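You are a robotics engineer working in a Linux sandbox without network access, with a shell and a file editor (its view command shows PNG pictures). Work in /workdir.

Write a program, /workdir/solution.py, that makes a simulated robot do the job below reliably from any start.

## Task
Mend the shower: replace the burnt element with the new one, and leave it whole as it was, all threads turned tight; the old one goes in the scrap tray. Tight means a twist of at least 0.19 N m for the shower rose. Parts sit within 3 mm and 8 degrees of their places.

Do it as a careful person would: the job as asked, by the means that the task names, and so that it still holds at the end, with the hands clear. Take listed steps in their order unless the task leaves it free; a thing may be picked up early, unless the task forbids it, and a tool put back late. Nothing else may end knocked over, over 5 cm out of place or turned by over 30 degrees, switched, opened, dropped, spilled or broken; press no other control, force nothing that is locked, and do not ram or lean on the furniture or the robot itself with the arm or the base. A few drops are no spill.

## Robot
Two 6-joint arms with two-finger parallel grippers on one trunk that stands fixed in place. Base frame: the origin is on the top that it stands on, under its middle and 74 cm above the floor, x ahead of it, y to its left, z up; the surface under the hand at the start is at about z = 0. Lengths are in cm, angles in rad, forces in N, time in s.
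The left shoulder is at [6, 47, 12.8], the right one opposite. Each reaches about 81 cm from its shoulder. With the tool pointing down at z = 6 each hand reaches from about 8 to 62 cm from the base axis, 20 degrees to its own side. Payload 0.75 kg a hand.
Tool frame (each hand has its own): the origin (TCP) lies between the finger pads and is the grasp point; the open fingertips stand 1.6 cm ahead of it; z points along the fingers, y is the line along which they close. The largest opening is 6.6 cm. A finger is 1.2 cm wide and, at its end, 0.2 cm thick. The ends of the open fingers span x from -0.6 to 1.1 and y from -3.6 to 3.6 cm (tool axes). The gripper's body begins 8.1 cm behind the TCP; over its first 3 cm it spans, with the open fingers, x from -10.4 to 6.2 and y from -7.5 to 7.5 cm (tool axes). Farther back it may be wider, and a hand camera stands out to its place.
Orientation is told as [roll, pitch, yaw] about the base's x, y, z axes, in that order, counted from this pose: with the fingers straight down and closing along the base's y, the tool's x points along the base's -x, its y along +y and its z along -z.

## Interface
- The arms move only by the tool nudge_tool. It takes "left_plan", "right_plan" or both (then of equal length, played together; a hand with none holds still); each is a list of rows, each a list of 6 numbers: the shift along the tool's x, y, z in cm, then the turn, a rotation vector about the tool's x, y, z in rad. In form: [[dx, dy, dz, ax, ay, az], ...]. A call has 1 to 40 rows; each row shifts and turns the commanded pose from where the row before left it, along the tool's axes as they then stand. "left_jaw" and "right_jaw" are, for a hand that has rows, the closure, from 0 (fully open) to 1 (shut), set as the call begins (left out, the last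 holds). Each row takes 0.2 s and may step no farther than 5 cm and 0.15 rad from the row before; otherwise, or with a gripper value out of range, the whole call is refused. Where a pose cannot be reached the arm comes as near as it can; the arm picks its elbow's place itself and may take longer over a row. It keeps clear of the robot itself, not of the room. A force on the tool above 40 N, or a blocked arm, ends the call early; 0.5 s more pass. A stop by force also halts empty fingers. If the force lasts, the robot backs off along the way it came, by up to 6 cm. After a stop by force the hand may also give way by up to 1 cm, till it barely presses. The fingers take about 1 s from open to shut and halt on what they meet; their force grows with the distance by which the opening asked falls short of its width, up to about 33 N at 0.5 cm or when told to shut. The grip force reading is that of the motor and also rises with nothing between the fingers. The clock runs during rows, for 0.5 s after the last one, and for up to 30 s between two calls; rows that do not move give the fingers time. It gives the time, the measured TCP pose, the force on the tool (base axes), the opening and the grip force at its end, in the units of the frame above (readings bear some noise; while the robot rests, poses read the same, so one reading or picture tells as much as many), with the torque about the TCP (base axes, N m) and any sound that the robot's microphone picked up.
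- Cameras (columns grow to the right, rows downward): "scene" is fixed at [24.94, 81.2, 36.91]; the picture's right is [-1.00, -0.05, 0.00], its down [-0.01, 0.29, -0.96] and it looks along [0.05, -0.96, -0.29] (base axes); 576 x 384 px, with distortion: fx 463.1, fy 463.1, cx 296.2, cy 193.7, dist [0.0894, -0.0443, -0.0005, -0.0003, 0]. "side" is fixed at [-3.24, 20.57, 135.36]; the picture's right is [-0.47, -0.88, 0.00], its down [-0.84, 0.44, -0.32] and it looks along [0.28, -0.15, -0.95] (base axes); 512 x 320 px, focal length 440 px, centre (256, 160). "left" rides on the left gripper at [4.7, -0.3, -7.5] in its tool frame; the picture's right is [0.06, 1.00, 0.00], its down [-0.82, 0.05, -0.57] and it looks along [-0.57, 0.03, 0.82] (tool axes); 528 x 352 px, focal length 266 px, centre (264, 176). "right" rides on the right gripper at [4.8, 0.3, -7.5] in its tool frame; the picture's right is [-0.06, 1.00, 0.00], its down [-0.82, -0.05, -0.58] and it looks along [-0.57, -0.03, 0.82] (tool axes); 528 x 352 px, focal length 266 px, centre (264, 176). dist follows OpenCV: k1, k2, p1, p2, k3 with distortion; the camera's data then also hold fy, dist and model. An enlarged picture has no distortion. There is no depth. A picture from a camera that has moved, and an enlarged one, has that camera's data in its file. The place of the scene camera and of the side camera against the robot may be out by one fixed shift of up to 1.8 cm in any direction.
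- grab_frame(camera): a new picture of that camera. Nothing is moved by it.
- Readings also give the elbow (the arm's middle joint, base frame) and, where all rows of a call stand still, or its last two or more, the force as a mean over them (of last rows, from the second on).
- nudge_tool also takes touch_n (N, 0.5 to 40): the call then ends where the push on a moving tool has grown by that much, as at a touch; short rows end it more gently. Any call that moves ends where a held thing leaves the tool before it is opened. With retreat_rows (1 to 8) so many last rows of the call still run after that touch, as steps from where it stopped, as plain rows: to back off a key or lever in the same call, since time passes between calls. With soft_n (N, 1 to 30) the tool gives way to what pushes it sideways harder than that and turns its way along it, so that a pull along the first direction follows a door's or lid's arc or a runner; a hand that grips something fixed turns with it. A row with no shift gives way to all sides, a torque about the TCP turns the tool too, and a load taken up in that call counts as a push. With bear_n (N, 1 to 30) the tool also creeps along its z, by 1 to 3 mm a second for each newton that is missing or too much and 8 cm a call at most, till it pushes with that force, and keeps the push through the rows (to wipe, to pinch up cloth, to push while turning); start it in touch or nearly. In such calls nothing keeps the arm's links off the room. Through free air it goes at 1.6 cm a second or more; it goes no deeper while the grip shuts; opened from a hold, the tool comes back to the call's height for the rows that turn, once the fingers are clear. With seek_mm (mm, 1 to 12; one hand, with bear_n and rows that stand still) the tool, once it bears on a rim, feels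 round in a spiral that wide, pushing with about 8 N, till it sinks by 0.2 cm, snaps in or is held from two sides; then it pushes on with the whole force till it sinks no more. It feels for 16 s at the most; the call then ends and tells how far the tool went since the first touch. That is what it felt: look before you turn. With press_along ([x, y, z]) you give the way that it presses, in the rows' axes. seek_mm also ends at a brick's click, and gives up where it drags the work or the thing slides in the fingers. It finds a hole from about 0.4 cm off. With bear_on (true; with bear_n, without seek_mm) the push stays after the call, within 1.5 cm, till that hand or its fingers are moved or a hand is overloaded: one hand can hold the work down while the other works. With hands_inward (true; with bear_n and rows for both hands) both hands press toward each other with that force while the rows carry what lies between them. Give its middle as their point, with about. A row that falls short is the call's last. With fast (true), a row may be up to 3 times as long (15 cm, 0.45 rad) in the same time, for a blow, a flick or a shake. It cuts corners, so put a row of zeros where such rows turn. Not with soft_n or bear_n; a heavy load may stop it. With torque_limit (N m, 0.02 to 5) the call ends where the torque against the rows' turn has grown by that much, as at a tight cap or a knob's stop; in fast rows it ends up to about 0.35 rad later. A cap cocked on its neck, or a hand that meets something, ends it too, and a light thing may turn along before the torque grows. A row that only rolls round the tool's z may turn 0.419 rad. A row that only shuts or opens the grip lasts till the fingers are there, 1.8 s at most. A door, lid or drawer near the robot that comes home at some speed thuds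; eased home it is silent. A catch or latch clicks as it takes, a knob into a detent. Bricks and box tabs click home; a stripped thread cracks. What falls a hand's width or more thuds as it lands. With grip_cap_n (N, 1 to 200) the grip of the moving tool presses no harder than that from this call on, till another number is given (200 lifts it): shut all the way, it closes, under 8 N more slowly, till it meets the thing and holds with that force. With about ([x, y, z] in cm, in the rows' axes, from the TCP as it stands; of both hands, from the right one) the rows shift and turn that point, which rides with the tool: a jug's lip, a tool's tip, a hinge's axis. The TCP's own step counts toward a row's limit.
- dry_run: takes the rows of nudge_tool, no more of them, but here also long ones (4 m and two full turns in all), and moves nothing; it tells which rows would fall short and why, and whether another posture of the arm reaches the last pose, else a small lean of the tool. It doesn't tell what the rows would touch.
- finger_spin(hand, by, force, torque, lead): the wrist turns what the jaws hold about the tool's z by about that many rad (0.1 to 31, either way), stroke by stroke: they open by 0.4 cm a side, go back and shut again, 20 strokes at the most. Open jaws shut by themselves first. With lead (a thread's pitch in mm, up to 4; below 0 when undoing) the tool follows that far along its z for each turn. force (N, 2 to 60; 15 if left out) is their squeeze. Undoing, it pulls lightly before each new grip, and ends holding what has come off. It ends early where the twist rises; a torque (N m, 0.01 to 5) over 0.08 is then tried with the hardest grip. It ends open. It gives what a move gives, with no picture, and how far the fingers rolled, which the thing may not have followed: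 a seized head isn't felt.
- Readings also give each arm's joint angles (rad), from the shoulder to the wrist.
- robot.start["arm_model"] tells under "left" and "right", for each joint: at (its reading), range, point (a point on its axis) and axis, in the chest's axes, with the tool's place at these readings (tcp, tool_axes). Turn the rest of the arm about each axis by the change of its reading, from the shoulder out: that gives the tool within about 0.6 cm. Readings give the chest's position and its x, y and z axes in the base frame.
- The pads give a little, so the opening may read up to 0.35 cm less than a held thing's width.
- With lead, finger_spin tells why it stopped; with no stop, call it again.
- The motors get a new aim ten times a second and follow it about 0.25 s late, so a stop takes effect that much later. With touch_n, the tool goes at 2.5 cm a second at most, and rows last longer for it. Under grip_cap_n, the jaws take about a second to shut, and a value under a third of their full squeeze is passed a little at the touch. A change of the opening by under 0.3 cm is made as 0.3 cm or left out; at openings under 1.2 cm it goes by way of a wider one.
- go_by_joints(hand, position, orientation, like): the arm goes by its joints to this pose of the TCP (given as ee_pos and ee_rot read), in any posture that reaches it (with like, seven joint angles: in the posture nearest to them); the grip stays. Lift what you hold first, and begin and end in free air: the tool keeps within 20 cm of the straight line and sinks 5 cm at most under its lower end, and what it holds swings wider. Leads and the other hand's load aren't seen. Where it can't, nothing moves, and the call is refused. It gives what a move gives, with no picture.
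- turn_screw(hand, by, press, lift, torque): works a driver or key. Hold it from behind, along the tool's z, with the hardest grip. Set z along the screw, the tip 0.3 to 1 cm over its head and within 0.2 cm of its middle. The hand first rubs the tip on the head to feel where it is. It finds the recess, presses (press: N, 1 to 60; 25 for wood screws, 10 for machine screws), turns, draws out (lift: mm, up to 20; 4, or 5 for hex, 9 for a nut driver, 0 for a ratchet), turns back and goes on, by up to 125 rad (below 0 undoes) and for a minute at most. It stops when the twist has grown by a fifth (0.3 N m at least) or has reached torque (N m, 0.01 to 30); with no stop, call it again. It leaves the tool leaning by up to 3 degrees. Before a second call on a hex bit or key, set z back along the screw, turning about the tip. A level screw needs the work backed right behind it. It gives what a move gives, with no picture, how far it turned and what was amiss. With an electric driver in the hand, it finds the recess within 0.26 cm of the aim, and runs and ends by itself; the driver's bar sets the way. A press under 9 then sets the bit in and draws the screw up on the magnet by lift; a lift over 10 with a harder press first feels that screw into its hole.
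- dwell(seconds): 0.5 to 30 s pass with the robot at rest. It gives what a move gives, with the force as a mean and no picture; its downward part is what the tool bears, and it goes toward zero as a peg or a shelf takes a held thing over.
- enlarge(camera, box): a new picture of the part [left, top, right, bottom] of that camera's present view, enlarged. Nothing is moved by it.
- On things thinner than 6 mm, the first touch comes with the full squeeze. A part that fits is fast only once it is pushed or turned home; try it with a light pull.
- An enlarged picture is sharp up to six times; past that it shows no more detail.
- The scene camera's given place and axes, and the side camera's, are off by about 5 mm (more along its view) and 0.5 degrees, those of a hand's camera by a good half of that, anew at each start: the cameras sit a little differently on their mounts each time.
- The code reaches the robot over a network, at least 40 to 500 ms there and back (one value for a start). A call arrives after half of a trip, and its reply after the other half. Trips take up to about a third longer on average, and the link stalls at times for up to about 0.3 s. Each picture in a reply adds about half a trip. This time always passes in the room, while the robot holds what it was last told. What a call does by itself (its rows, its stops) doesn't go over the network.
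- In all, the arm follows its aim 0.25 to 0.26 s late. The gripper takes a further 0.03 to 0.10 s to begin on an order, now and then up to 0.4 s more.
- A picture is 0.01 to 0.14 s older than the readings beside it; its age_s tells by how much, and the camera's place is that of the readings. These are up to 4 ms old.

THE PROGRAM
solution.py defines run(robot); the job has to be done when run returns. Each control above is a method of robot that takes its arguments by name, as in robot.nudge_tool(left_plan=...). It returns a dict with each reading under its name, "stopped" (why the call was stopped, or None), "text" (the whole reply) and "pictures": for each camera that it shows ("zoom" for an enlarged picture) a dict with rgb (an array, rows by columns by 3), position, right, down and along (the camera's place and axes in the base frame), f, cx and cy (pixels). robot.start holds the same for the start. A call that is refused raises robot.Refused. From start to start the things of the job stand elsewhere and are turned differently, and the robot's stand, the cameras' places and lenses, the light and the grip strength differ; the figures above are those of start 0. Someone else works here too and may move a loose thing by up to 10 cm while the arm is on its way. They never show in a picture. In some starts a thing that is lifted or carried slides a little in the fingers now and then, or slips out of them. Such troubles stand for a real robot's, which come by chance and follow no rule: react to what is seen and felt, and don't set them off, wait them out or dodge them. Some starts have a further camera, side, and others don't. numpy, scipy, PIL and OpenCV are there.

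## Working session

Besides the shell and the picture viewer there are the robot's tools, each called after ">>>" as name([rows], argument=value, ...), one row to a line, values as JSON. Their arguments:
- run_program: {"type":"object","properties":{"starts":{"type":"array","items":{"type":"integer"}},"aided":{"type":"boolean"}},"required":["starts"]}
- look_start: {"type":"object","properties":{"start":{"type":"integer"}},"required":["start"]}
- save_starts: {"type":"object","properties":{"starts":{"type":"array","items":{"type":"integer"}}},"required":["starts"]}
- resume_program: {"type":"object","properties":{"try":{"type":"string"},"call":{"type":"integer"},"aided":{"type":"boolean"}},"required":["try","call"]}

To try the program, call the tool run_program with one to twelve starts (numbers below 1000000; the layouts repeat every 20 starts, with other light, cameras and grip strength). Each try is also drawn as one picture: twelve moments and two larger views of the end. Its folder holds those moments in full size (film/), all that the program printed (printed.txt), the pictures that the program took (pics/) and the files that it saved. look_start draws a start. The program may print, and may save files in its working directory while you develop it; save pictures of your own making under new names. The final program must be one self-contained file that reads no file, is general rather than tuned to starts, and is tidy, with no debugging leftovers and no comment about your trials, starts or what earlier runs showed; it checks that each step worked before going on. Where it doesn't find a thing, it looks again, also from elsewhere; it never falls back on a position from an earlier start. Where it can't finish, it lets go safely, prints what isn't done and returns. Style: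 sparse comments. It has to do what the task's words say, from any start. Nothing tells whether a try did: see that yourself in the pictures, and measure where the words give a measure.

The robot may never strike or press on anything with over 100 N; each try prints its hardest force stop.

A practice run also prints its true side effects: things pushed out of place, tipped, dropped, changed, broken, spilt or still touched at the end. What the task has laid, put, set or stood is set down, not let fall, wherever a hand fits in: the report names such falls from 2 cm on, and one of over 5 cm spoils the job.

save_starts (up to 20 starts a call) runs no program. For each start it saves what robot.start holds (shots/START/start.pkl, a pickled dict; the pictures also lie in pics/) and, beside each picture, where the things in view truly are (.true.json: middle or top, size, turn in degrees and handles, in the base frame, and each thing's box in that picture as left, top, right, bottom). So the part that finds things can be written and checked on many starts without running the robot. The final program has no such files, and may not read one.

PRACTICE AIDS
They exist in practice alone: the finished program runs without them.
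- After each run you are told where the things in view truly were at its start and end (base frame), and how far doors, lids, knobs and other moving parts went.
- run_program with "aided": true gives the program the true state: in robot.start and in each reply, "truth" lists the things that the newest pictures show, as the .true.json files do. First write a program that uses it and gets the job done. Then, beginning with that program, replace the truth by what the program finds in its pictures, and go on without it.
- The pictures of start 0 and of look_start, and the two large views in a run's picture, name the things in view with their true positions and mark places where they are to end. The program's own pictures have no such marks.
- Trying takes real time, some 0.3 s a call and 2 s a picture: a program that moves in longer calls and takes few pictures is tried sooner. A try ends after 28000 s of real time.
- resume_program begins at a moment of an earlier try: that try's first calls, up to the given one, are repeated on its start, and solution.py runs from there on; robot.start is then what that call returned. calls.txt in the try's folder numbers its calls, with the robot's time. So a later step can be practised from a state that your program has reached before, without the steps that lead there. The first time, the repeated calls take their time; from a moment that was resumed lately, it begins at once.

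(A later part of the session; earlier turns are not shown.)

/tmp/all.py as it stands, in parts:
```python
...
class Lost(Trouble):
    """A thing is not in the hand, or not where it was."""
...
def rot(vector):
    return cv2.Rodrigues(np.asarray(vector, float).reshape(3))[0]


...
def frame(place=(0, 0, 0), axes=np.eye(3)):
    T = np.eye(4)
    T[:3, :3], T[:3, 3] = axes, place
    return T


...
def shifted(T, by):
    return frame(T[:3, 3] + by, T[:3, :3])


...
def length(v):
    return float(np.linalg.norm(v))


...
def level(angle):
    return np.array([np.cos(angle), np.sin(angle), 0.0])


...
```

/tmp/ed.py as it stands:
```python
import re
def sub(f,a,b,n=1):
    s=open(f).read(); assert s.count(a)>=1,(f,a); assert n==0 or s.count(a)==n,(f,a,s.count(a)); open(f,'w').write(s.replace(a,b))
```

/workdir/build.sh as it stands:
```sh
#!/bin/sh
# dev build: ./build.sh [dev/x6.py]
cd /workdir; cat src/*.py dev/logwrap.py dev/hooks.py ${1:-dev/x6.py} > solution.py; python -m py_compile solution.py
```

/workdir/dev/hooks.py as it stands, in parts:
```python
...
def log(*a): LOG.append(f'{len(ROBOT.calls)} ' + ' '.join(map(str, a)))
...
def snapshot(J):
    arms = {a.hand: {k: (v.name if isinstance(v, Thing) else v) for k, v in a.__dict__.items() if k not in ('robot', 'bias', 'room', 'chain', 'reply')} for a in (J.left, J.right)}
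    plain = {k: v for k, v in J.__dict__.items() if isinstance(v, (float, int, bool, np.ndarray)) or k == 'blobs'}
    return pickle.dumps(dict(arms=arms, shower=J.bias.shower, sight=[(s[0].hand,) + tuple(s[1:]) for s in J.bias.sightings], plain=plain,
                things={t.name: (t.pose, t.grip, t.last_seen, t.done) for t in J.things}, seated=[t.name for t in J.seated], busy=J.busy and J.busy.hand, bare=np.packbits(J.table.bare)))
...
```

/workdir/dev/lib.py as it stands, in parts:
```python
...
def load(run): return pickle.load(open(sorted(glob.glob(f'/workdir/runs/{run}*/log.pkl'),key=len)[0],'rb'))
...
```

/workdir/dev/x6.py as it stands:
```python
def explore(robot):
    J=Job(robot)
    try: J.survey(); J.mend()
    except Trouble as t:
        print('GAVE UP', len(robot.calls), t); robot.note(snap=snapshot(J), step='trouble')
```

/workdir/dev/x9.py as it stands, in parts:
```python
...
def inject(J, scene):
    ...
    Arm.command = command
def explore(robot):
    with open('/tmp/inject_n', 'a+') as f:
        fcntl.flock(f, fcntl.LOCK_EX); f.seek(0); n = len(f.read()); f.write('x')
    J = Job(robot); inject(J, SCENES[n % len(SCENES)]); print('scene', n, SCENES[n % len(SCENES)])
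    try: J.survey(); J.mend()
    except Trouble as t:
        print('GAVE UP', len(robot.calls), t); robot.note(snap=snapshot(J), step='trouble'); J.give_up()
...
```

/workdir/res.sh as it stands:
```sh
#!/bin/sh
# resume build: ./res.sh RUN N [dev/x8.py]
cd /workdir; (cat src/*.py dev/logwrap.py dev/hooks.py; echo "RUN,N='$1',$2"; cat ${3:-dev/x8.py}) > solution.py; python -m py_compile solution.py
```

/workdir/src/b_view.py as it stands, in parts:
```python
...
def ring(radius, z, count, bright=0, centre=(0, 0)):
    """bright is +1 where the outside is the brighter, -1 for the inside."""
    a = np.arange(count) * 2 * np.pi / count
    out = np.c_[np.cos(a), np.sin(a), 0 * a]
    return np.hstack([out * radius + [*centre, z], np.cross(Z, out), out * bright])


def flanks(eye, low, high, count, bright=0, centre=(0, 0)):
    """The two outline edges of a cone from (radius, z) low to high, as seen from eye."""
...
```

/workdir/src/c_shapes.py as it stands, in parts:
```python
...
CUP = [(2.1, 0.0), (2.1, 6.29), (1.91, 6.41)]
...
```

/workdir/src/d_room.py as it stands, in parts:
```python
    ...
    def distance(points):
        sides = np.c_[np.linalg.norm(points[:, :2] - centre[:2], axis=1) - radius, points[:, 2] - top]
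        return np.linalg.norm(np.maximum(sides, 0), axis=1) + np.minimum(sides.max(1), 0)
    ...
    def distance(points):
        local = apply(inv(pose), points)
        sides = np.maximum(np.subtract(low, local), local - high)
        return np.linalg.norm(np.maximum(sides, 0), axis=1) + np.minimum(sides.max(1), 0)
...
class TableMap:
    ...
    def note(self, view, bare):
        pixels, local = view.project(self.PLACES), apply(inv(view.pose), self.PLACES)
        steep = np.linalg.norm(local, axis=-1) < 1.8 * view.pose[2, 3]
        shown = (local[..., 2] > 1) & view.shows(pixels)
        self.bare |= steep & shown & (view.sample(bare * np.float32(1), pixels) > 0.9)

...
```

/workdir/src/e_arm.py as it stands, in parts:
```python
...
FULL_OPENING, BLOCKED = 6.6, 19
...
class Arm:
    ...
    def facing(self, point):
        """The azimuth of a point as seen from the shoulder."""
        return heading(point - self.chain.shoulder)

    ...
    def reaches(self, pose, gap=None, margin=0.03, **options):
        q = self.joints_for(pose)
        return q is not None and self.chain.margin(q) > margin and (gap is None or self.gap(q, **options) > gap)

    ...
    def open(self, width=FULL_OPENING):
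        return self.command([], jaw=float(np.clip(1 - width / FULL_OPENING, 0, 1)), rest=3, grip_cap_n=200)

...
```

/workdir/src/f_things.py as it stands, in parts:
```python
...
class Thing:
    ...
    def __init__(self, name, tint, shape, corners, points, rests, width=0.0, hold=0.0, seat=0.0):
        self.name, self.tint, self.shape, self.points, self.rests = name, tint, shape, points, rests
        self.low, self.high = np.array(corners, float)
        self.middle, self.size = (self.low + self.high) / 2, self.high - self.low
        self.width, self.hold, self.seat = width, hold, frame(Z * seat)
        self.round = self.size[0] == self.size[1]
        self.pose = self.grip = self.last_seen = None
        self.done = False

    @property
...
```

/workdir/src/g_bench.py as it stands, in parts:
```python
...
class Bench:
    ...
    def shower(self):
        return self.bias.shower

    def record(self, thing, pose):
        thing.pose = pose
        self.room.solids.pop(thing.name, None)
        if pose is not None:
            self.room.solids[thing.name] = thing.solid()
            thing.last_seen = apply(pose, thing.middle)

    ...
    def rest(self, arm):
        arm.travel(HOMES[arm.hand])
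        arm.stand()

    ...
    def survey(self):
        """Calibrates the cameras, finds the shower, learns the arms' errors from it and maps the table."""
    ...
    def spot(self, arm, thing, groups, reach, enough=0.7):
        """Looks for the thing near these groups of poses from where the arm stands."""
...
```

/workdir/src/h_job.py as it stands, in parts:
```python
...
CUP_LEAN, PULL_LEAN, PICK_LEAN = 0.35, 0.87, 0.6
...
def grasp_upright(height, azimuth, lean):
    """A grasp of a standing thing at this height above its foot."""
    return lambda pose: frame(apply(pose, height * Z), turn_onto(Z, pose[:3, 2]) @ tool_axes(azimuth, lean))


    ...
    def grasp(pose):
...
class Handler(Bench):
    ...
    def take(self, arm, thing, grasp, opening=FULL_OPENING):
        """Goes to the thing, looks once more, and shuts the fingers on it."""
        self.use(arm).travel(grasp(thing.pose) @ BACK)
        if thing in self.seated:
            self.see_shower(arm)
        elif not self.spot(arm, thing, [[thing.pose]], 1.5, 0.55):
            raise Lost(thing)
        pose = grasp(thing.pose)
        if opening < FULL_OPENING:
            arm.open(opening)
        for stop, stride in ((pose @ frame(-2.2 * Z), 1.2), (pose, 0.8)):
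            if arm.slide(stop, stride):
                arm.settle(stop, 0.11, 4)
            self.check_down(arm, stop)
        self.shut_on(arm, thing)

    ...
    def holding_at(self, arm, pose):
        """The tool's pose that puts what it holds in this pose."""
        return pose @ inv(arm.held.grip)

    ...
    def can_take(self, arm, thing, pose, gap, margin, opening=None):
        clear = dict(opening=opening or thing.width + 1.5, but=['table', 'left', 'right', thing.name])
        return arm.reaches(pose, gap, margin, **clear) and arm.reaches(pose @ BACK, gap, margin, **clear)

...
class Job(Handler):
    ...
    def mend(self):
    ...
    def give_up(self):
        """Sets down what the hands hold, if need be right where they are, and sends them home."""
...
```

View /workdir/pics/m.png

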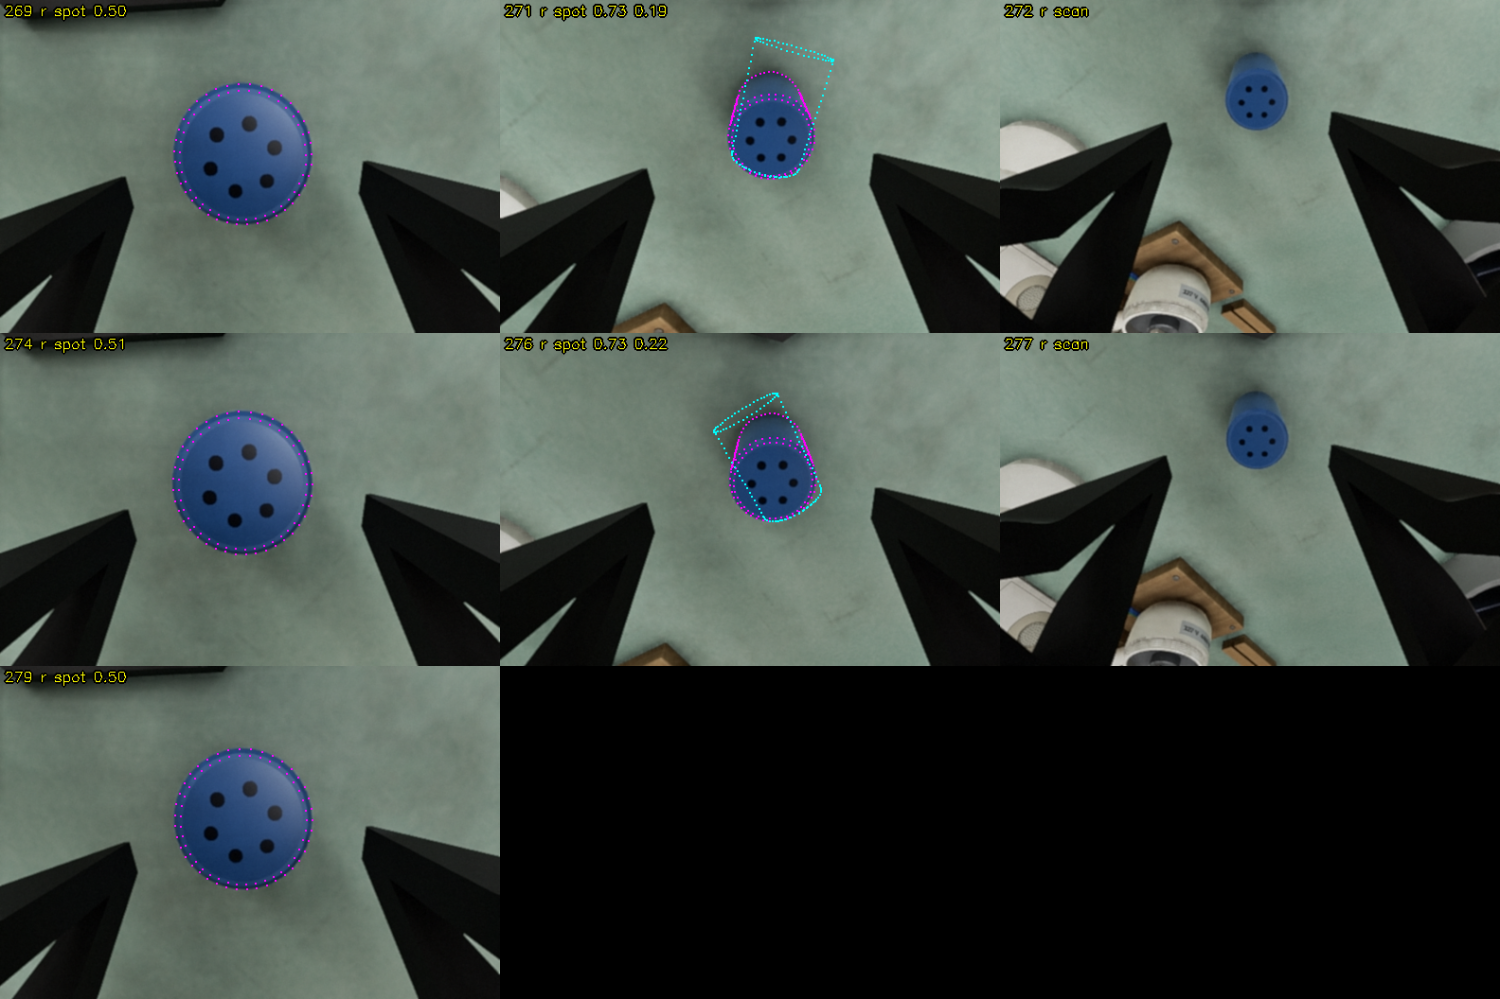

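```bash
cd /workdir && cat src/c_shapes.py src/b_view.py
```

```text
# ---------------------------------------------------------------- the fingers (tool frame)

def finger_corners(opening, side):
    """Upper and lower corner of the tip, and far points on the lower and the outer edge."""
    corners = np.array([[0.6, 0, 1.6], [0.6, 0.17, 1.6], [-0.384, 0, 1.6],
                        [-1.879, 0.416, -2.5], [1.132, 1.474, -1.2]])
    return (corners + Y * opening / 2) * [1, side, 1]


def fingers_model(opening):
    def edges(eye):
        parts = []
        for side in (1, -1):
            top, outer, low, low_far, outer_far = finger_corners(opening, side)
            parts += [segment(0.88 * top + 0.12 * low, 0.88 * low + 0.12 * top, 12, -side * Y),
                      segment(0.96 * low + 0.04 * low_far, low_far, 24, -side * Y),
                      segment(0.95 * outer + 0.05 * outer_far, outer_far, 24, X + 0.3 * Z)]
        return np.vstack(parts)
    return edges


def hide_fingers(view, tool, opening):
    for side in (1, -1):
        top, outer, low, low_far, outer_far = finger_corners(opening, side)
        wedge = [top, outer, low, low + 1.5 * (low_far - low), outer + 2.2 * (outer_far - outer)]
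        root = [(x, side * (opening / 2 + y), -4.6) for x in (-2.55, 2.7) for y in (1.0, 8)]
        for points in (wedge, root):
            view.hide(apply(tool, points), grow=2 + view.f / 200)


# ---------------------------------------------------------------- the shower (frame: under its axis, x along the pipe)

BOARD = np.array([[-6.17, -7.44, 0.31], [13.38, 7.44, 2.03]])
PIPE = frame((0, 0, 5.13), rot(Y * np.pi / 2))
PIPE_RADIUS, PIPE_END = 1.08, 13.5
BODY = [(3.5, 1.8), (4.97, 4.5), (4.97, 7.4)]
SEAT = 7.5
ROSE, ROSE_FACE = [(5.04, 0.0), (5.04, 1.49), (2.74, 5.17), (2.74, 7.2)], (2.38, 7.37)
NECK_OUTER, NECK_INNER, NECK_TOP, FLOOR = 4.59, 4.21, 8.68, 7.6
PEDESTAL, PEDESTAL_TOP = 1.78, 8.78
HOLE_RADIUS, PIN_SPACING, PIN_RADIUS, PIN_LENGTH = 0.24, 0.75, 0.18, 0.89
FOOT = np.array([[-0.55, -1.29, 0.0], [0.55, 1.29, 0.61]])
CORE = [(0.65, 0.5), (0.65, 0.95), (0.9, 1.0), (0.9, 3.65), (0.97, 3.7), (0.97, 4.47)]
TRAY, TRAY_FLOOR = np.array([[-5.0, -6.5, 0.0], [5.0, 6.5, 3.0]]), 0.4
CUP = [(2.1, 0.0), (2.1, 6.29), (1.91, 6.41)]


def placed(edges, pose):
    R = pose[:3, :3].T
    return np.hstack([apply(pose, edges[:, :3]), edges[:, 3:6] @ R, edges[:, 6:] @ R])


def slim(profile, by=0.04):
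    return [(r - by, min(z, profile[-1][1] - by)) for r, z in profile]


class Shape:
    """edges(eye) gives the candidate edges, inside(points) tells what hides them."""

    def __init__(self, edges, inside, size):
        self.edges, self.inside, self.size = edges, inside, size

    def __call__(self, eye):
        return unhidden(self.edges(eye), eye, self.inside, self.size)

    def at(self, pose):
        back = inv(pose)
        return Shape(lambda eye: placed(self.edges(apply(back, eye)), pose),
                     lambda points: self.inside(apply(back, points)), self.size)

    def blank(self):
        """The shape as a mere cover, with no edges of its own."""
        return Shape(lambda eye: np.zeros((0, 9)), self.inside, self.size)

    def __add__(self, other):
        return Shape(lambda eye: np.vstack([self.edges(eye), other.edges(eye)]),
                     lambda points: self.inside(points) | other.inside(points), max(self.size, other.size))


def base_edges(eye):
    return np.vstack([box_edges(eye, *BOARD, 1.0),
                      placed(flanks(apply(inv(PIPE), eye), (PIPE_RADIUS, 5.5), (PIPE_RADIUS, PIPE_END), 10, -1), PIPE),
                      flanks(eye, (5.01, 4.5), (5.01, 7.2), 5, -1)])


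def in_base(points):
    pipe = [(PIPE_RADIUS - 0.05, 0), (PIPE_RADIUS - 0.05, PIPE_END)]
    return (in_box(points, BOARD[0] + 0.05, BOARD[1] - 0.05) | in_lathe(points, BODY)
            | in_lathe(apply(inv(PIPE), points), pipe))


def rose_edges(eye):
    skirt, shoulder, neck, top = ROSE
    return np.vstack([ring(*shoulder, 48), ring(*neck, 24), ring(*top, 32), ring(*ROSE_FACE, 40, 1),
                      flanks(eye, skirt, shoulder, 4, -1), flanks(eye, shoulder, neck, 10, -1),
                      flanks(eye, (neck[0], neck[1] + 0.2), (top[0], top[1] - 0.3), 6)])


def in_rose(points):
    return in_lathe(points, slim(ROSE))


def rose_contour(eye):
    """Only the edges with free air behind them: the creases of a toppled rose hardly show."""
    edges = np.vstack([rose_edges(eye), ring(*ROSE[0], 48)])
    return unhidden(edges, 2 * edges[:, :3] - eye, in_rose, 12)


def socket_edges(eye):
    holes = [ring(HOLE_RADIUS, PEDESTAL_TOP, 12, 1, (0, side * PIN_SPACING)) for side in (1, -1)]
    return np.vstack([ring(NECK_OUTER, NECK_TOP, 48, -1), ring(NECK_INNER, NECK_TOP, 72, 1),
                      ring(PEDESTAL, NECK_TOP, 24, -1), ring(PEDESTAL, FLOOR, 16, 1)] + holes)


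def in_socket(points):
    radius, z = np.hypot(points[..., 0], points[..., 1]), points[..., 2]
    wall = (radius > NECK_INNER + 0.04) & (radius < NECK_OUTER - 0.04) & (z < NECK_TOP - 0.04)
    return (z > 7) & (wall | (radius < PEDESTAL - 0.04) & (z < NECK_TOP - 0.04))


def cup_edges(eye):
    foot, shoulder, top = CUP
    return np.vstack([ring(*foot, 48), ring(*shoulder, 40), ring(*top, 40), flanks(eye, foot, shoulder, 20)])


def element_edges(eye):
    low, high = CORE[-2:]
    edges = [box_edges(eye, *FOOT, 0.17, 0.12), flanks(eye, (low[0], low[1] + 0.1), (high[0], high[1] - 0.1), 6),
             ring(*low, 24), ring(high[0] - 0.03, high[1], 24)]
    for pin in ((0, PIN_SPACING), (0, -PIN_SPACING)):
        edges += [flanks(eye, (PIN_RADIUS, 0.15 - PIN_LENGTH), (PIN_RADIUS, -0.08), 6, 0, pin),
                  ring(0.1, -PIN_LENGTH, 6, 0, pin)]
    return np.vstack(edges)


def in_element(points):
    pin = [(PIN_RADIUS - 0.03, 0.08 - PIN_LENGTH), (PIN_RADIUS - 0.03, 0)]
    return (in_box(points, FOOT[0] + 0.08, FOOT[1] - 0.08) | in_lathe(points, slim(CORE))
            | in_lathe(points, pin, (0, PIN_SPACING)) | in_lathe(points, pin, (0, -PIN_SPACING)))


BASE_SHAPE = Shape(base_edges, in_base, 14) + Shape(socket_edges, in_socket, 10)
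ROSE_SHAPE, TOPPLED_ROSE_SHAPE = Shape(rose_edges, in_rose, 12), Shape(rose_contour, in_rose, 12)
CUP_SHAPE = Shape(cup_edges, lambda points: in_lathe(points, slim(CUP)), 8)
ELEMENT_SHAPE = Shape(element_edges, in_element, 4)
TRAY_SHAPE = Shape(lambda eye: box_edges(eye, *TRAY, 0.4, 0.2), lambda points: in_box(points, 0, 0), 1)

# ---------------------------------------------------------------- pictures

def camera_pose(picture):
    axes = np.array([picture[k] for k in ('right', 'down', 'along')]).T
    return frame(picture['position'], nearest_rotation(axes))


class View:
    """A picture and the pose of its camera (x right, y down, z along)."""

    def __init__(self, picture, pose=None, table_tint=0.0):
        self.rgb, self.table_tint = np.asarray(picture['rgb']), table_tint
        self.height, self.width = self.rgb.shape[:2]
        self.f = picture['f']
        self.centre = np.array([picture['cx'], picture['cy']]) - 0.5
        self.dist = picture.get('dist')
        self.pose = camera_pose(picture) if pose is None else pose
        self.hidden = np.zeros((self.height, self.width), bool)
        self.log = np.log(cv2.GaussianBlur(self.rgb.astype(np.float32), (0, 0), 0.8) + 15)
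        self._slopes = self._responses = None

    def project(self, points):
        p = apply(inv(self.pose), points)
        xy = p[..., :2] / np.maximum(p[..., 2:], 0.1)
        if self.dist is not None:
            r2 = np.minimum((xy ** 2).sum(-1, keepdims=True), 1)
            xy = xy * (1 + self.dist[0] * r2 + self.dist[1] * r2 ** 2)
        return self.centre + self.f * xy

    def rays(self, pixels):
        xy = (np.asarray(pixels, float) - self.centre) / self.f
        if self.dist is not None:
            r2 = (xy ** 2).sum(-1, keepdims=True)
            xy = xy / (1 + self.dist[0] * r2 + self.dist[1] * r2 ** 2)
        return unit(np.concatenate([xy, np.ones_like(xy[..., :1])], -1)) @ self.pose[:3, :3].T

    def on_plane(self, pixels, z):
        rays, eye = self.rays(pixels), self.pose[:3, 3]
        return eye + rays * (z - eye[2]) / np.minimum(rays[..., 2:], -0.02)

    def scale_at(self, point):
        """Pixels per cm at that point."""
        return self.f / max(apply(inv(self.pose), point)[2], 1.0)

    def shows(self, pixels, margin=2):
        u, v = np.rint(pixels[..., 0]).astype(int), np.rint(pixels[..., 1]).astype(int)
        inside = (u >= margin) & (u < self.width - margin) & (v >= margin) & (v < self.height - margin)
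        return inside & ~self.hidden[np.clip(v, 0, self.height - 1), np.clip(u, 0, self.width - 1)]

    def sample(self, image, pixels):
        grid = np.asarray(pixels, np.float32).reshape(-1, pixels.shape[-2], 2)
        out = cv2.remap(image, grid, None, cv2.INTER_LINEAR, borderMode=cv2.BORDER_REPLICATE)
        return out.reshape(pixels.shape[:-1] + image.shape[2:])

    def slopes(self):
        """Picture gradients of brightness and of two colour contrasts."""
        if self._slopes is None:
            r, g, b = cv2.split(self.log)
            soft = [cv2.GaussianBlur(c, (0, 0), 1.0) for c in (2 * (r - g), 1.2 * (r + g - 2 * b))]
            image = cv2.merge([(r + g + b) / 3] + soft)
            self._slopes = [cv2.Sobel(image, cv2.CV_32F, dx, 1 - dx, scale=0.125) for dx in (1, 0)]
        return self._slopes

    def responses(self):
        """Half-size, widened maps of edge strength: 16 signed directions, then 8 unsigned."""
        if self._responses is None:
            gx, gy = self.slopes()
            maps = [None] * 24
            for k in range(8):
                nx, ny, _ = level(k * np.pi / 8).astype(np.float32)
                across, along = gx * nx + gy * ny, gy * nx - gx * ny
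                strength = np.sqrt((across ** 2).sum(-1)) - 0.9 * np.sqrt((along ** 2).sum(-1))
                strength = np.maximum(strength, 0) * ~self.hidden
                strength /= strength + 0.02
                for index, keep in ((k, across[..., 0] > 0), (k + 8, across[..., 0] < 0), (k + 16, True)):
                    wide = cv2.dilate(strength * keep, np.ones((5, 5), np.uint8))
                    maps[index] = cv2.GaussianBlur(wide, (0, 0), 1.5)[::2, ::2]
            self._responses = maps
        return self._responses

    def tint(self):
        """How much redder and bluer than the table each pixel is."""
        r, g, b = cv2.split(cv2.GaussianBlur(self.log, (0, 0), 1.0))
        return cv2.merge([r - g, b - g]) - self.table_tint

    def bare(self):
        """The pixels that show the bare table: smooth patches of its tint, and their shaded rims."""
        steep, tint = np.sqrt(sum(g ** 2 for g in self.slopes()).sum(-1)), self.tint()
        patches, count = ndimage.label((steep < 0.025) & ~self.hidden)
        sizes = np.bincount(patches.ravel(), minlength=count + 1)
        means = [np.bincount(patches.ravel(), tint[..., k].ravel()) / np.maximum(sizes, 1) for k in (0, 1)]
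        table = (np.hypot(*means) < 0.09) & (sizes > 60) & (np.arange(count + 1) > 0)
        apart = np.linalg.norm(tint, axis=-1)
        return ndimage.binary_dilation(table[patches] & (apart < 0.2), iterations=9,
                                       mask=(apart < 0.11) & (steep < 0.07) & ~self.hidden)

    def hide(self, points, grow=0):
        """Marks the convex outline of these points as covered."""
        mask = np.zeros(self.hidden.shape, np.uint8)
        hull = cv2.convexHull(np.clip(self.project(points), -9000, 9000).astype(np.int32))
        cv2.fillConvexPoly(mask, hull, 1)
        if grow:
            cv2.polylines(mask, [hull], True, 1, 2 * int(grow) + 1)
        self.hidden |= mask > 0


# ---------------------------------------------------------------- outline fitting
# An edge is an array of rows: point, tangent, direction toward its brighter side (or zeros).

WIDE_REACHES = (12, 8, 5, 3, 2)


def segment(a, b, count, bright=(0, 0, 0)):
    a, b = np.array(a, float), np.array(b, float)
    points = a + (np.arange(count)[:, None] + 0.5) / count * (b - a)
    return np.hstack([points, np.tile(np.r_[unit(b - a), bright], (count, 1))])


def ring(radius, z, count, bright=0, centre=(0, 0)):
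    """bright is +1 where the outside is the brighter, -1 for the inside."""
    a = np.arange(count) * 2 * np.pi / count
    out = np.c_[np.cos(a), np.sin(a), 0 * a]
    return np.hstack([out * radius + [*centre, z], np.cross(Z, out), out * bright])


def flanks(eye, low, high, count, bright=0, centre=(0, 0)):
    """The two outline edges of a cone from (radius, z) low to high, as seen from eye."""
    (r0, z0), (r1, z1) = low, high
    middle = np.array([*centre, 0.0])
    eye = eye - middle
    cosine = (r0 + (r1 - r0) / (z1 - z0) * (eye[2] - z0)) / max(length(eye[:2]), 1e-6)
    if abs(cosine) > 0.97:
        return np.zeros((0, 9))
    sides = [level(heading(eye) + s * np.arccos(cosine)) for s in (1, -1)]
    return np.vstack([segment(middle + d * r0 + Z * z0, middle + d * r1 + Z * z1, count, d * bright)
                      for d in sides])


def box_edges(eye, low, high, spacing, rounding=0.0, bright=0):
    """The edges of a box that face the eye; of a rounded box, only its outline."""
    edges, ends = [np.zeros((0, 9))], np.array([np.add(low, rounding), np.subtract(high, rounding)])
    facing = np.array([eye < ends[0], eye > ends[1]])
    for k in range(3):
        i, j = (k + 1) % 3, (k + 2) % 3
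        for si, sj in ((0, 0), (0, 1), (1, 0), (1, 1)):
            faces = int(facing[si, i]) + int(facing[sj, j])
            if faces == 1 or (faces == 2 and not rounding):
                a, b = ends.copy()
                a[i], a[j] = b[i], b[j] = ends[si, i], ends[sj, j]
                out = unit(np.cross(b - a, eye - a))
                out *= np.sign(out @ (a - ends.mean(0)))
                a, b = a + 0.04 * (b - a) + rounding * out, b - 0.04 * (b - a) + rounding * out
                edges.append(segment(a, b, max(2, int(length(b - a) / spacing)), out * bright))
    return np.vstack(edges)


def in_lathe(points, profile, centre=(0, 0)):
    """Whether points lie inside a solid of revolution given by (radius, z) pairs."""
    radii, heights = np.array(profile).T
    radius = np.hypot(points[..., 0] - centre[0], points[..., 1] - centre[1])
    return radius < np.interp(points[..., 2], heights, radii, left=0, right=0)


def in_box(points, low, high):
    return np.all((points > low) & (points < high), -1)


def unhidden(edges, eye, solid, reach):
    steps = 0.12 + reach * np.linspace(0, 1, 48) ** 1.5
    path = edges[:, None, :3] + unit(eye - edges[:, :3])[:, None] * steps[:, None]
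    return edges[~solid(path).any(1)]


def outline(view, model, pose):
    """The model's visible edges with their pixels, normals and expected contrast signs."""
    edges = model(apply(inv(pose), view.pose[:3, 3]))
    pixels = view.project(apply(pose, edges[:, :3]))
    along = view.project(apply(pose, edges[:, :3] + 0.01 * edges[:, 3:6])) - pixels
    normals = unit(along[:, ::-1] * [1, -1])
    toward = view.project(apply(pose, edges[:, :3] + 0.01 * edges[:, 6:9])) - pixels
    return edges, pixels, normals, np.sign((toward * normals).sum(1))


def contrast(view, pixels, normals, signs):
    """Edge strength across the normals; pixels has one row of places for each edge point."""
    gx, gy = (view.sample(g, pixels) for g in view.slopes())
    nx, ny = normals[:, 0, None, None], normals[:, 1, None, None]
    across, along = gx * nx + gy * ny, gy * nx - gx * ny
    strength = np.linalg.norm(across, axis=-1) - 0.7 * np.linalg.norm(along, axis=-1)
    wrong = across[..., 0] * signs[:, None] < 0
    return np.where(wrong | ~view.shows(pixels), 0, np.maximum(strength, 0))


def match_edges(view, model, pose, reach):
    """Looks for each visible edge point within reach pixels across the edge."""
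    edges, pixels, normals, signs = outline(view, model, pose)
    seen = view.shows(pixels, 3)
    edges, pixels, normals, signs = edges[seen], pixels[seen], normals[seen], signs[seen]
    if not len(edges):
        return edges, pixels, normals, np.zeros(0)
    steps = np.arange(-reach - 1, reach + 1.01, 0.5)
    c = contrast(view, pixels[:, None] + normals[:, None] * steps[:, None], normals, signs)
    before, here, after = c[:, :-2], c[:, 1:-1], c[:, 2:]
    merit = here / (here + 0.04) * np.exp(-0.5 * (steps[1:-1] / reach) ** 2)
    merit[(here < before) | (here < after)] = 0
    rows, best = np.arange(len(c)), merit.argmax(1)
    b, h, a = before[rows, best], here[rows, best], after[rows, best]
    offset = steps[1:-1][best] + 0.25 * np.clip((a - b) / np.maximum(2 * h - a - b, 1e-6), -1, 1)
    weights = np.where((merit[rows, best] > 0) & (h > 0.008), h / (h + 0.02), 0)
    return edges, pixels + normals * offset[:, None], normals, weights


class Fit:
    """A fitted pose, the share of its outline that the picture bears out, and how well it is fixed."""

    def __init__(self, pose, support=0.0, count=0, information=None):
        self.pose, self.support, self.count, self.information = pose, support, count, information


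def fit_outline(view, model, pose, spread, reaches=(8, 5, 3, 2), prior=None):
    """Refines a pose on the picture's edges; spread is how far it may be from prior, in its own axes."""
    prior = pose if prior is None else prior
    spread = np.asarray(spread, float)
    for reach in reaches:
        edges, found, normals, weights = match_edges(view, model, pose, reach)
        if np.count_nonzero(weights) < 10:
            return Fit(pose)
        for _ in range(4):
            def misses(x):
                return ((view.project(apply(pose @ twist(x), edges[:, :3])) - found) * normals).sum(1)
            miss = misses(np.zeros(6))
            slope = np.array([misses(step) - miss for step in np.eye(6) * 1e-4]).T * 1e4
            w = 0.5 * weights / (1 + (miss / (0.35 * reach)) ** 2) ** 2
            normal = slope.T @ (slope * w[:, None]) + np.diag(spread ** -2)
            pull = slope.T @ (w * miss) + untwist(inv(prior) @ pose) / spread ** 2
            pose = pose @ twist(-np.linalg.solve(normal, pull))
    edges, found, normals, weights = match_edges(view, model, pose, 2)
    if len(edges) < 10:
        return Fit(pose)
    miss = ((view.project(apply(pose, edges[:, :3])) - found) * normals).sum(1)
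    return Fit(pose, float(np.mean((weights > 0.4) & (abs(miss) < 1.3))), len(edges), normal)


def search_outline(view, model, poses, reach, keep=3):
    """Slides each pose across the picture by up to reach cm; gives the best placings."""
    maps, results = view.responses(), []
    height, width = maps[0].shape
    for pose in poses:
        _, pixels, normals, signs = outline(view, model, pose)
        if len(pixels) < 10:
            continue
        span = int(min(reach * view.scale_at(pose[:3, 3]) / 2, 90)) + 1
        facing = normals * np.where(signs == 0, 1, signs)[:, None]
        kinds = np.rint(np.arctan2(facing[:, 1], facing[:, 0]) * 8 / np.pi).astype(int) % 16
        kinds = np.where(signs == 0, 16 + kinds % 8, kinds)
        score = np.zeros((2 * span + 1, 2 * span + 1), np.float32)
        corners = np.rint(np.clip(pixels, -9000, 9000) / 2).astype(int) - span
        for (u, v), kind in zip(corners, kinds):
            u0, u1 = max(u, 0), min(u + 2 * span + 1, width)
            v0, v1 = max(v, 0), min(v + 2 * span + 1, height)
            if u0 < u1 and v0 < v1:
                score[v0 - v:v1 - v, u0 - u:u1 - u] += maps[kind][v0:v1, u0:u1]
        move = 2.0 * (np.array(np.unravel_index(score.argmax(), score.shape))[::-1] - span)
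        eye, spot = view.pose[:3, 3], view.project(pose[:3, 3])
        swing = turn_onto(view.rays(spot), view.rays(spot + move))
        results.append((score.max() / len(pixels), frame(eye + swing @ (pose[:3, 3] - eye), pose[:3, :3])))
    return [pose for _, pose in sorted(results, key=lambda r: -r[0])[:keep]]


def locate(view, model, poses, reach, spread, keep=4, prior=None):
    """The best fit of the model within reach of any of these poses."""
    guesses = search_outline(view, model, poses, reach, keep) + (poses if len(poses) == 1 else [])
    fits = [fit_outline(view, model, pose, spread, WIDE_REACHES, prior) for pose in guesses]
    return max(fits, key=lambda fit: fit.support * fit.count ** 0.2, default=Fit(np.eye(4)))
```

```bash
cd /workdir && python - <<'E'
import sys; sys.path.insert(0,'/tmp')
from ed import sub
sub('src/c_shapes.py', """    foot, shoulder, top = CUP
    return np.vstack([ring(*foot, 48), ring(*shoulder, 40), ring(*top, 40), flanks(eye, foot, shoulder, 20)])
""", """    foot, shoulder, top = CUP
    bevel = top if length(eye[:2]) > 3 else shoulder  # it does not show from straight above
    return np.vstack([ring(*foot, 48), ring(*shoulder, 40), ring(*bevel, 40), flanks(eye, foot, shoulder, 20)])
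""")
sub('src/f_things.py', """        self.done = False
""", """        self.done, self.misses = False, 0
""")
sub('src/h_job.py', """        elif not self.spot(arm, thing, [[thing.pose]], 1.5, 0.55):
            raise Lost(thing)
        pose = grasp(thing.pose)
""", """        elif not self.spot(arm, thing, [[thing.pose]], 1.5, max(0.55 - 0.08 * thing.misses, 0.3)):
            thing.misses += 1
            raise Lost(thing)
        thing.misses, pose = 0, grasp(thing.pose)
""")
E
awk 'length>120' src/*.py; ./res.sh 044_start547 267
```

```text
(no output)
```

>>> resume_program(try="044_start547", call=267, aided=true)

```text
start 547: the program ran to its end; ended at 673 s after 154 calls; force stops 0; side effects: none; picture: runs/048_start547/film.png
truly, at the start (base frame, cm): new element middle [42.3, 4.9, 1.0], turned -92.0 degrees; shower rose middle [36.5, -15.0, 11.1], turned -90.0 degrees; shower scrap top [36.5, 18.0, 0.4], turned -90.0 degrees; slotted block middle [35.0, 2.0, 0.8], turned -90.0 degrees; scrap tray middle [36.5, 18.0, 1.5], turned -90.0 degrees; shower leaflet middle [62.0, -11.8, 13.3], turned -95.0 degrees
truly, at the end (base frame, cm): new element middle [36.5, -15.0, 10.5], turned 91.0 degrees; heating cup middle [36.5, -15.0, 10.7], turned -147.0 degrees; shower rose middle [36.5, -15.0, 11.1], turned 55.0 degrees; burnt element middle [36.9, 17.9, 1.4], turned -138.0 degrees; shower scrap top [36.5, 18.0, 0.4], turned -90.0 degrees; scrap tray middle [36.5, 18.0, 1.5], turned -90.0 degrees; slotted block middle [35.0, 2.0, 0.8], turned -90.0 degrees
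real 305 s
```

```bash
cd /workdir; head -50 runs/048_start547/trace.txt | cut -c1-170; cat > /tmp/p3.py <<'E'
exec(open('/workdir/dev/lib.py').read())
for d in sorted(glob.glob('runs/03[3-9]_*')+glob.glob('runs/04[0-8]_*')):
    if not os.path.exists(d+'/log.pkl'): continue
    L=pickle.load(open(d+'/log.pkl','rb')); last=None
    for name,kw,r in L['calls']:
        for t in (r.get('truth') or []):
            if 'cup' in t.get('name',''): last=t
    if last:
        yaw=[v for k,v in last.items() if 'turn' in k or 'yaw' in k]
        if abs(yaw[0]+90)>6: print(d,last.get('middle'),yaw)
E
python /tmp/p3.py
```

```text
267 > free_hands
267 > put_cup_back
267 > stand_up cup
267 > take right cup 
269 spot cup sup 1.00 n 80 at [ 13.66 -32.68  -0.42] off [ 0.055 -0.102 -0.016  0.     0.001 -0.   ]
281 > check_grip right
282 check_grip cup sup 0.89 n 99 at [ 13.93 -32.51   2.87] off [ 0.04  -0.016 -0.028 -0.002 -0.007 -0.   ]
282 < check_grip 1.0 [-1.394 -0.011  4.413 -1.102  2.636 -0.168]
282 > park right
282 > set_down right 
283 > check_grip right
284 check_grip cup sup 0.86 n 56 at [ 23.43 -37.95   2.41] off [ 0.078  0.103 -0.03   0.016 -0.012 -0.   ]
284 < check_grip 1.0 [-1.525  0.006  4.404 -1.094  2.619 -0.181]
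287 > let_go right 
293 > take right cup 
295 spot cup sup 0.89 n 144 at [ 23.1  -38.23  -0.18] off [-0.328  0.008  0.025  0.009  0.004  0.045]
306 > check_grip right
307 check_grip cup sup 0.91 n 102 at [ 23.15 -38.37   3.03] off [ 0.04  -0.08   0.106  0.004 -0.006  0.   ]
307 < check_grip 1.0 [ 1.587 -0.027  4.094  2.22  -1.858 -0.402]
307 > fit right    
307 > enter right    
309 > measure right 
309 > check_grip right
310 check_grip cup sup 0.87 n 102 at [ 36.57 -15.74  14.76] off [-0.003 -0.037  0.015 -0.002 -0.003  0.   ]
310 < check_grip 1.0 [ 1.609 -0.051  4.071  2.222 -1.86  -0.405]
311 see_shower  sup 0.69 n 97 at [ 36.57 -15.69   0.09] off [ 0.023 -0.015  0.092 -0.    -0.003  0.   ]
311 < measure [ 0.024 -0.059  7.116 -0.004 -0.003  0.   ] 
315 > measure right 
315 > check_grip right
316 check_grip cup sup 0.83 n 103 at [ 36.68 -15.67  11.54] off [-0.031  0.001  0.002  0.001  0.004 -0.   ]
316 < check_grip 1.0 [ 1.628 -0.028  4.062  2.219 -1.857 -0.404]
317 see_shower  sup 0.79 n 98 at [ 36.52 -15.65   0.03] off [-0.024  0.023  0.033 -0.002  0.003  0.001]
317 < measure [ 0.117 -0.029  3.905 -0.001 -0.    -0.005] 
319 > measure right 
319 > check_grip right
320 check_grip cup sup 0.88 n 102 at [ 36.59 -15.59   9.77] off [ 0.004  0.005 -0.002 -0.    -0.001  0.   ]
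320 < check_grip 1.0 [ 1.623 -0.028  4.066  2.22  -1.858 -0.404]
321 see_shower  sup 0.84 n 87 at [ 36.53 -15.7   -0.02] off [-0.021 -0.025 -0.019 -0.002  0.003  0.001]
321 < measure [ 0.037  0.094  2.174 -0.    -0.003  0.004] 
324 > measure right 
324 > check_grip right
325 check_grip cup sup 0.92 n 102 at [ 36.53 -15.71   8.91] off [-0.002 -0.001  0.006  0.001 -0.     0.   ]
325 < check_grip 1.0 [ 1.623 -0.027  4.06   2.22  -1.858 -0.403]
326 see_shower  sup 0.78 n 79 at [ 36.54 -15.72   0.01] off [-0.006 -0.042  0.01  -0.002  0.001  0.002]
326 < measure [-0.015 -0.016  1.314 -0.004 -0.001 -0.008] 
328 > measure right 
328 > check_grip right
329 check_grip cup sup 0.92 n 103 at [ 36.55 -15.6    8.23] off [-0.001  0.001  0.003  0.001  0.001 -0.   ]
329 < check_grip 1.0 [ 1.621 -0.025  4.057  2.22  -1.857 -0.4  ]
330 see_shower  sup 0.79 n 72 at [ 36.53 -15.67  -0.01] off [-0.012  0.004 -0.012 -0.002  0.001  0.   ]
runs/035_start211 None [-98.0]
runs/035_start213 None [-103.0]
runs/036_start301 None [47.0]
runs/036_start306 None [-157.0]
runs/036_start311 None [98.0]
runs/036_start312 None [-35.0]
runs/042_start533 None [-104.0]
runs/043_start533 None [-103.0]
runs/044_start549 None [-97.0]
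runs/044_start550 None [-97.0]
runs/044_start559 None [-97.0]
runs/044_start569 None [-103.0]
runs/048_start547 None [-147.0]
```

```bash
cd /workdir && cp -r src keep/src_048 && python - <<'E'
s=open('dev/x9.py').read()
s=s[:s.index('def explore')]+'''
def misplace(J, n):
    orig = Job.set_down; state = dict(armed=True)
    def set_down(self, arm, pose):
        if not (state['armed'] and arm.held is self.cup): return orig(self, arm, pose)
        state['armed'] = False; cup = self.cup; options = []; az = arm.facing(self.shower[:3, 3])
        for a, r in itertools.product(np.arange(24) * np.pi / 12, (10, 8)):
            p = shifted(pose, r * level(a))
            if self.room.distance(p[None, :3, 3] + Z, ['table', 'cup', 'left', 'right']) < 2.8: continue
            arm.held = None; ok = self.can_take(arm, cup, grasp_upright(cup.hold, az, CUP_LEAN)(p), 0.2, 0.1, FULL_OPENING); arm.held = cup
            if ok: continue
            for turn in (0.5, -0.5, 1, -1, 1.6, -1.6, 2.2, -2.2):
                q = p @ frame(axes=rot(Z * turn))
                if all(arm.reaches(shifted(self.holding_at(arm, q), z * Z), 0.6, 0.12, but=['table']) for z in (0, 6)): options.append(q); break
        if not options: print('no awkward place'); return orig(self, arm, pose)
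        q = options[np.random.default_rng(n).integers(len(options))]
        print('MISPLACED', pose[:2, 3].round(1), '->', q[:2, 3].round(1), 'rose', self.rose.pose[:2, 3].round(1), len(options))
        orig(self, arm, q); self.rest(arm); self.record(cup, pose)
    Job.set_down = set_down
def explore(robot):
    with open('/tmp/inject_m', 'a+') as f:
        fcntl.flock(f, fcntl.LOCK_EX); f.seek(0); n = len(f.read()); f.write('x')
    J = Job(robot); drops = [('cup', 0, 0.5), ('cup', 1, 0.5), ('cup', 0, 0.8), ('cup', 1, 0.25)]
    if n % 3 == 2: inject(J, drops[n // 3 % 4])
    else: misplace(J, n)
    try: J.survey(); J.mend()
    except Trouble as t:
        print('GAVE UP', len(robot.calls), t); robot.note(snap=snapshot(J), step='trouble'); J.give_up()
TRIES = 5
'''
open('dev/x13.py','w').write(s)
E
rm -f /tmp/inject_m; ./build.sh dev/x13.py
```

```text
(no output)
```

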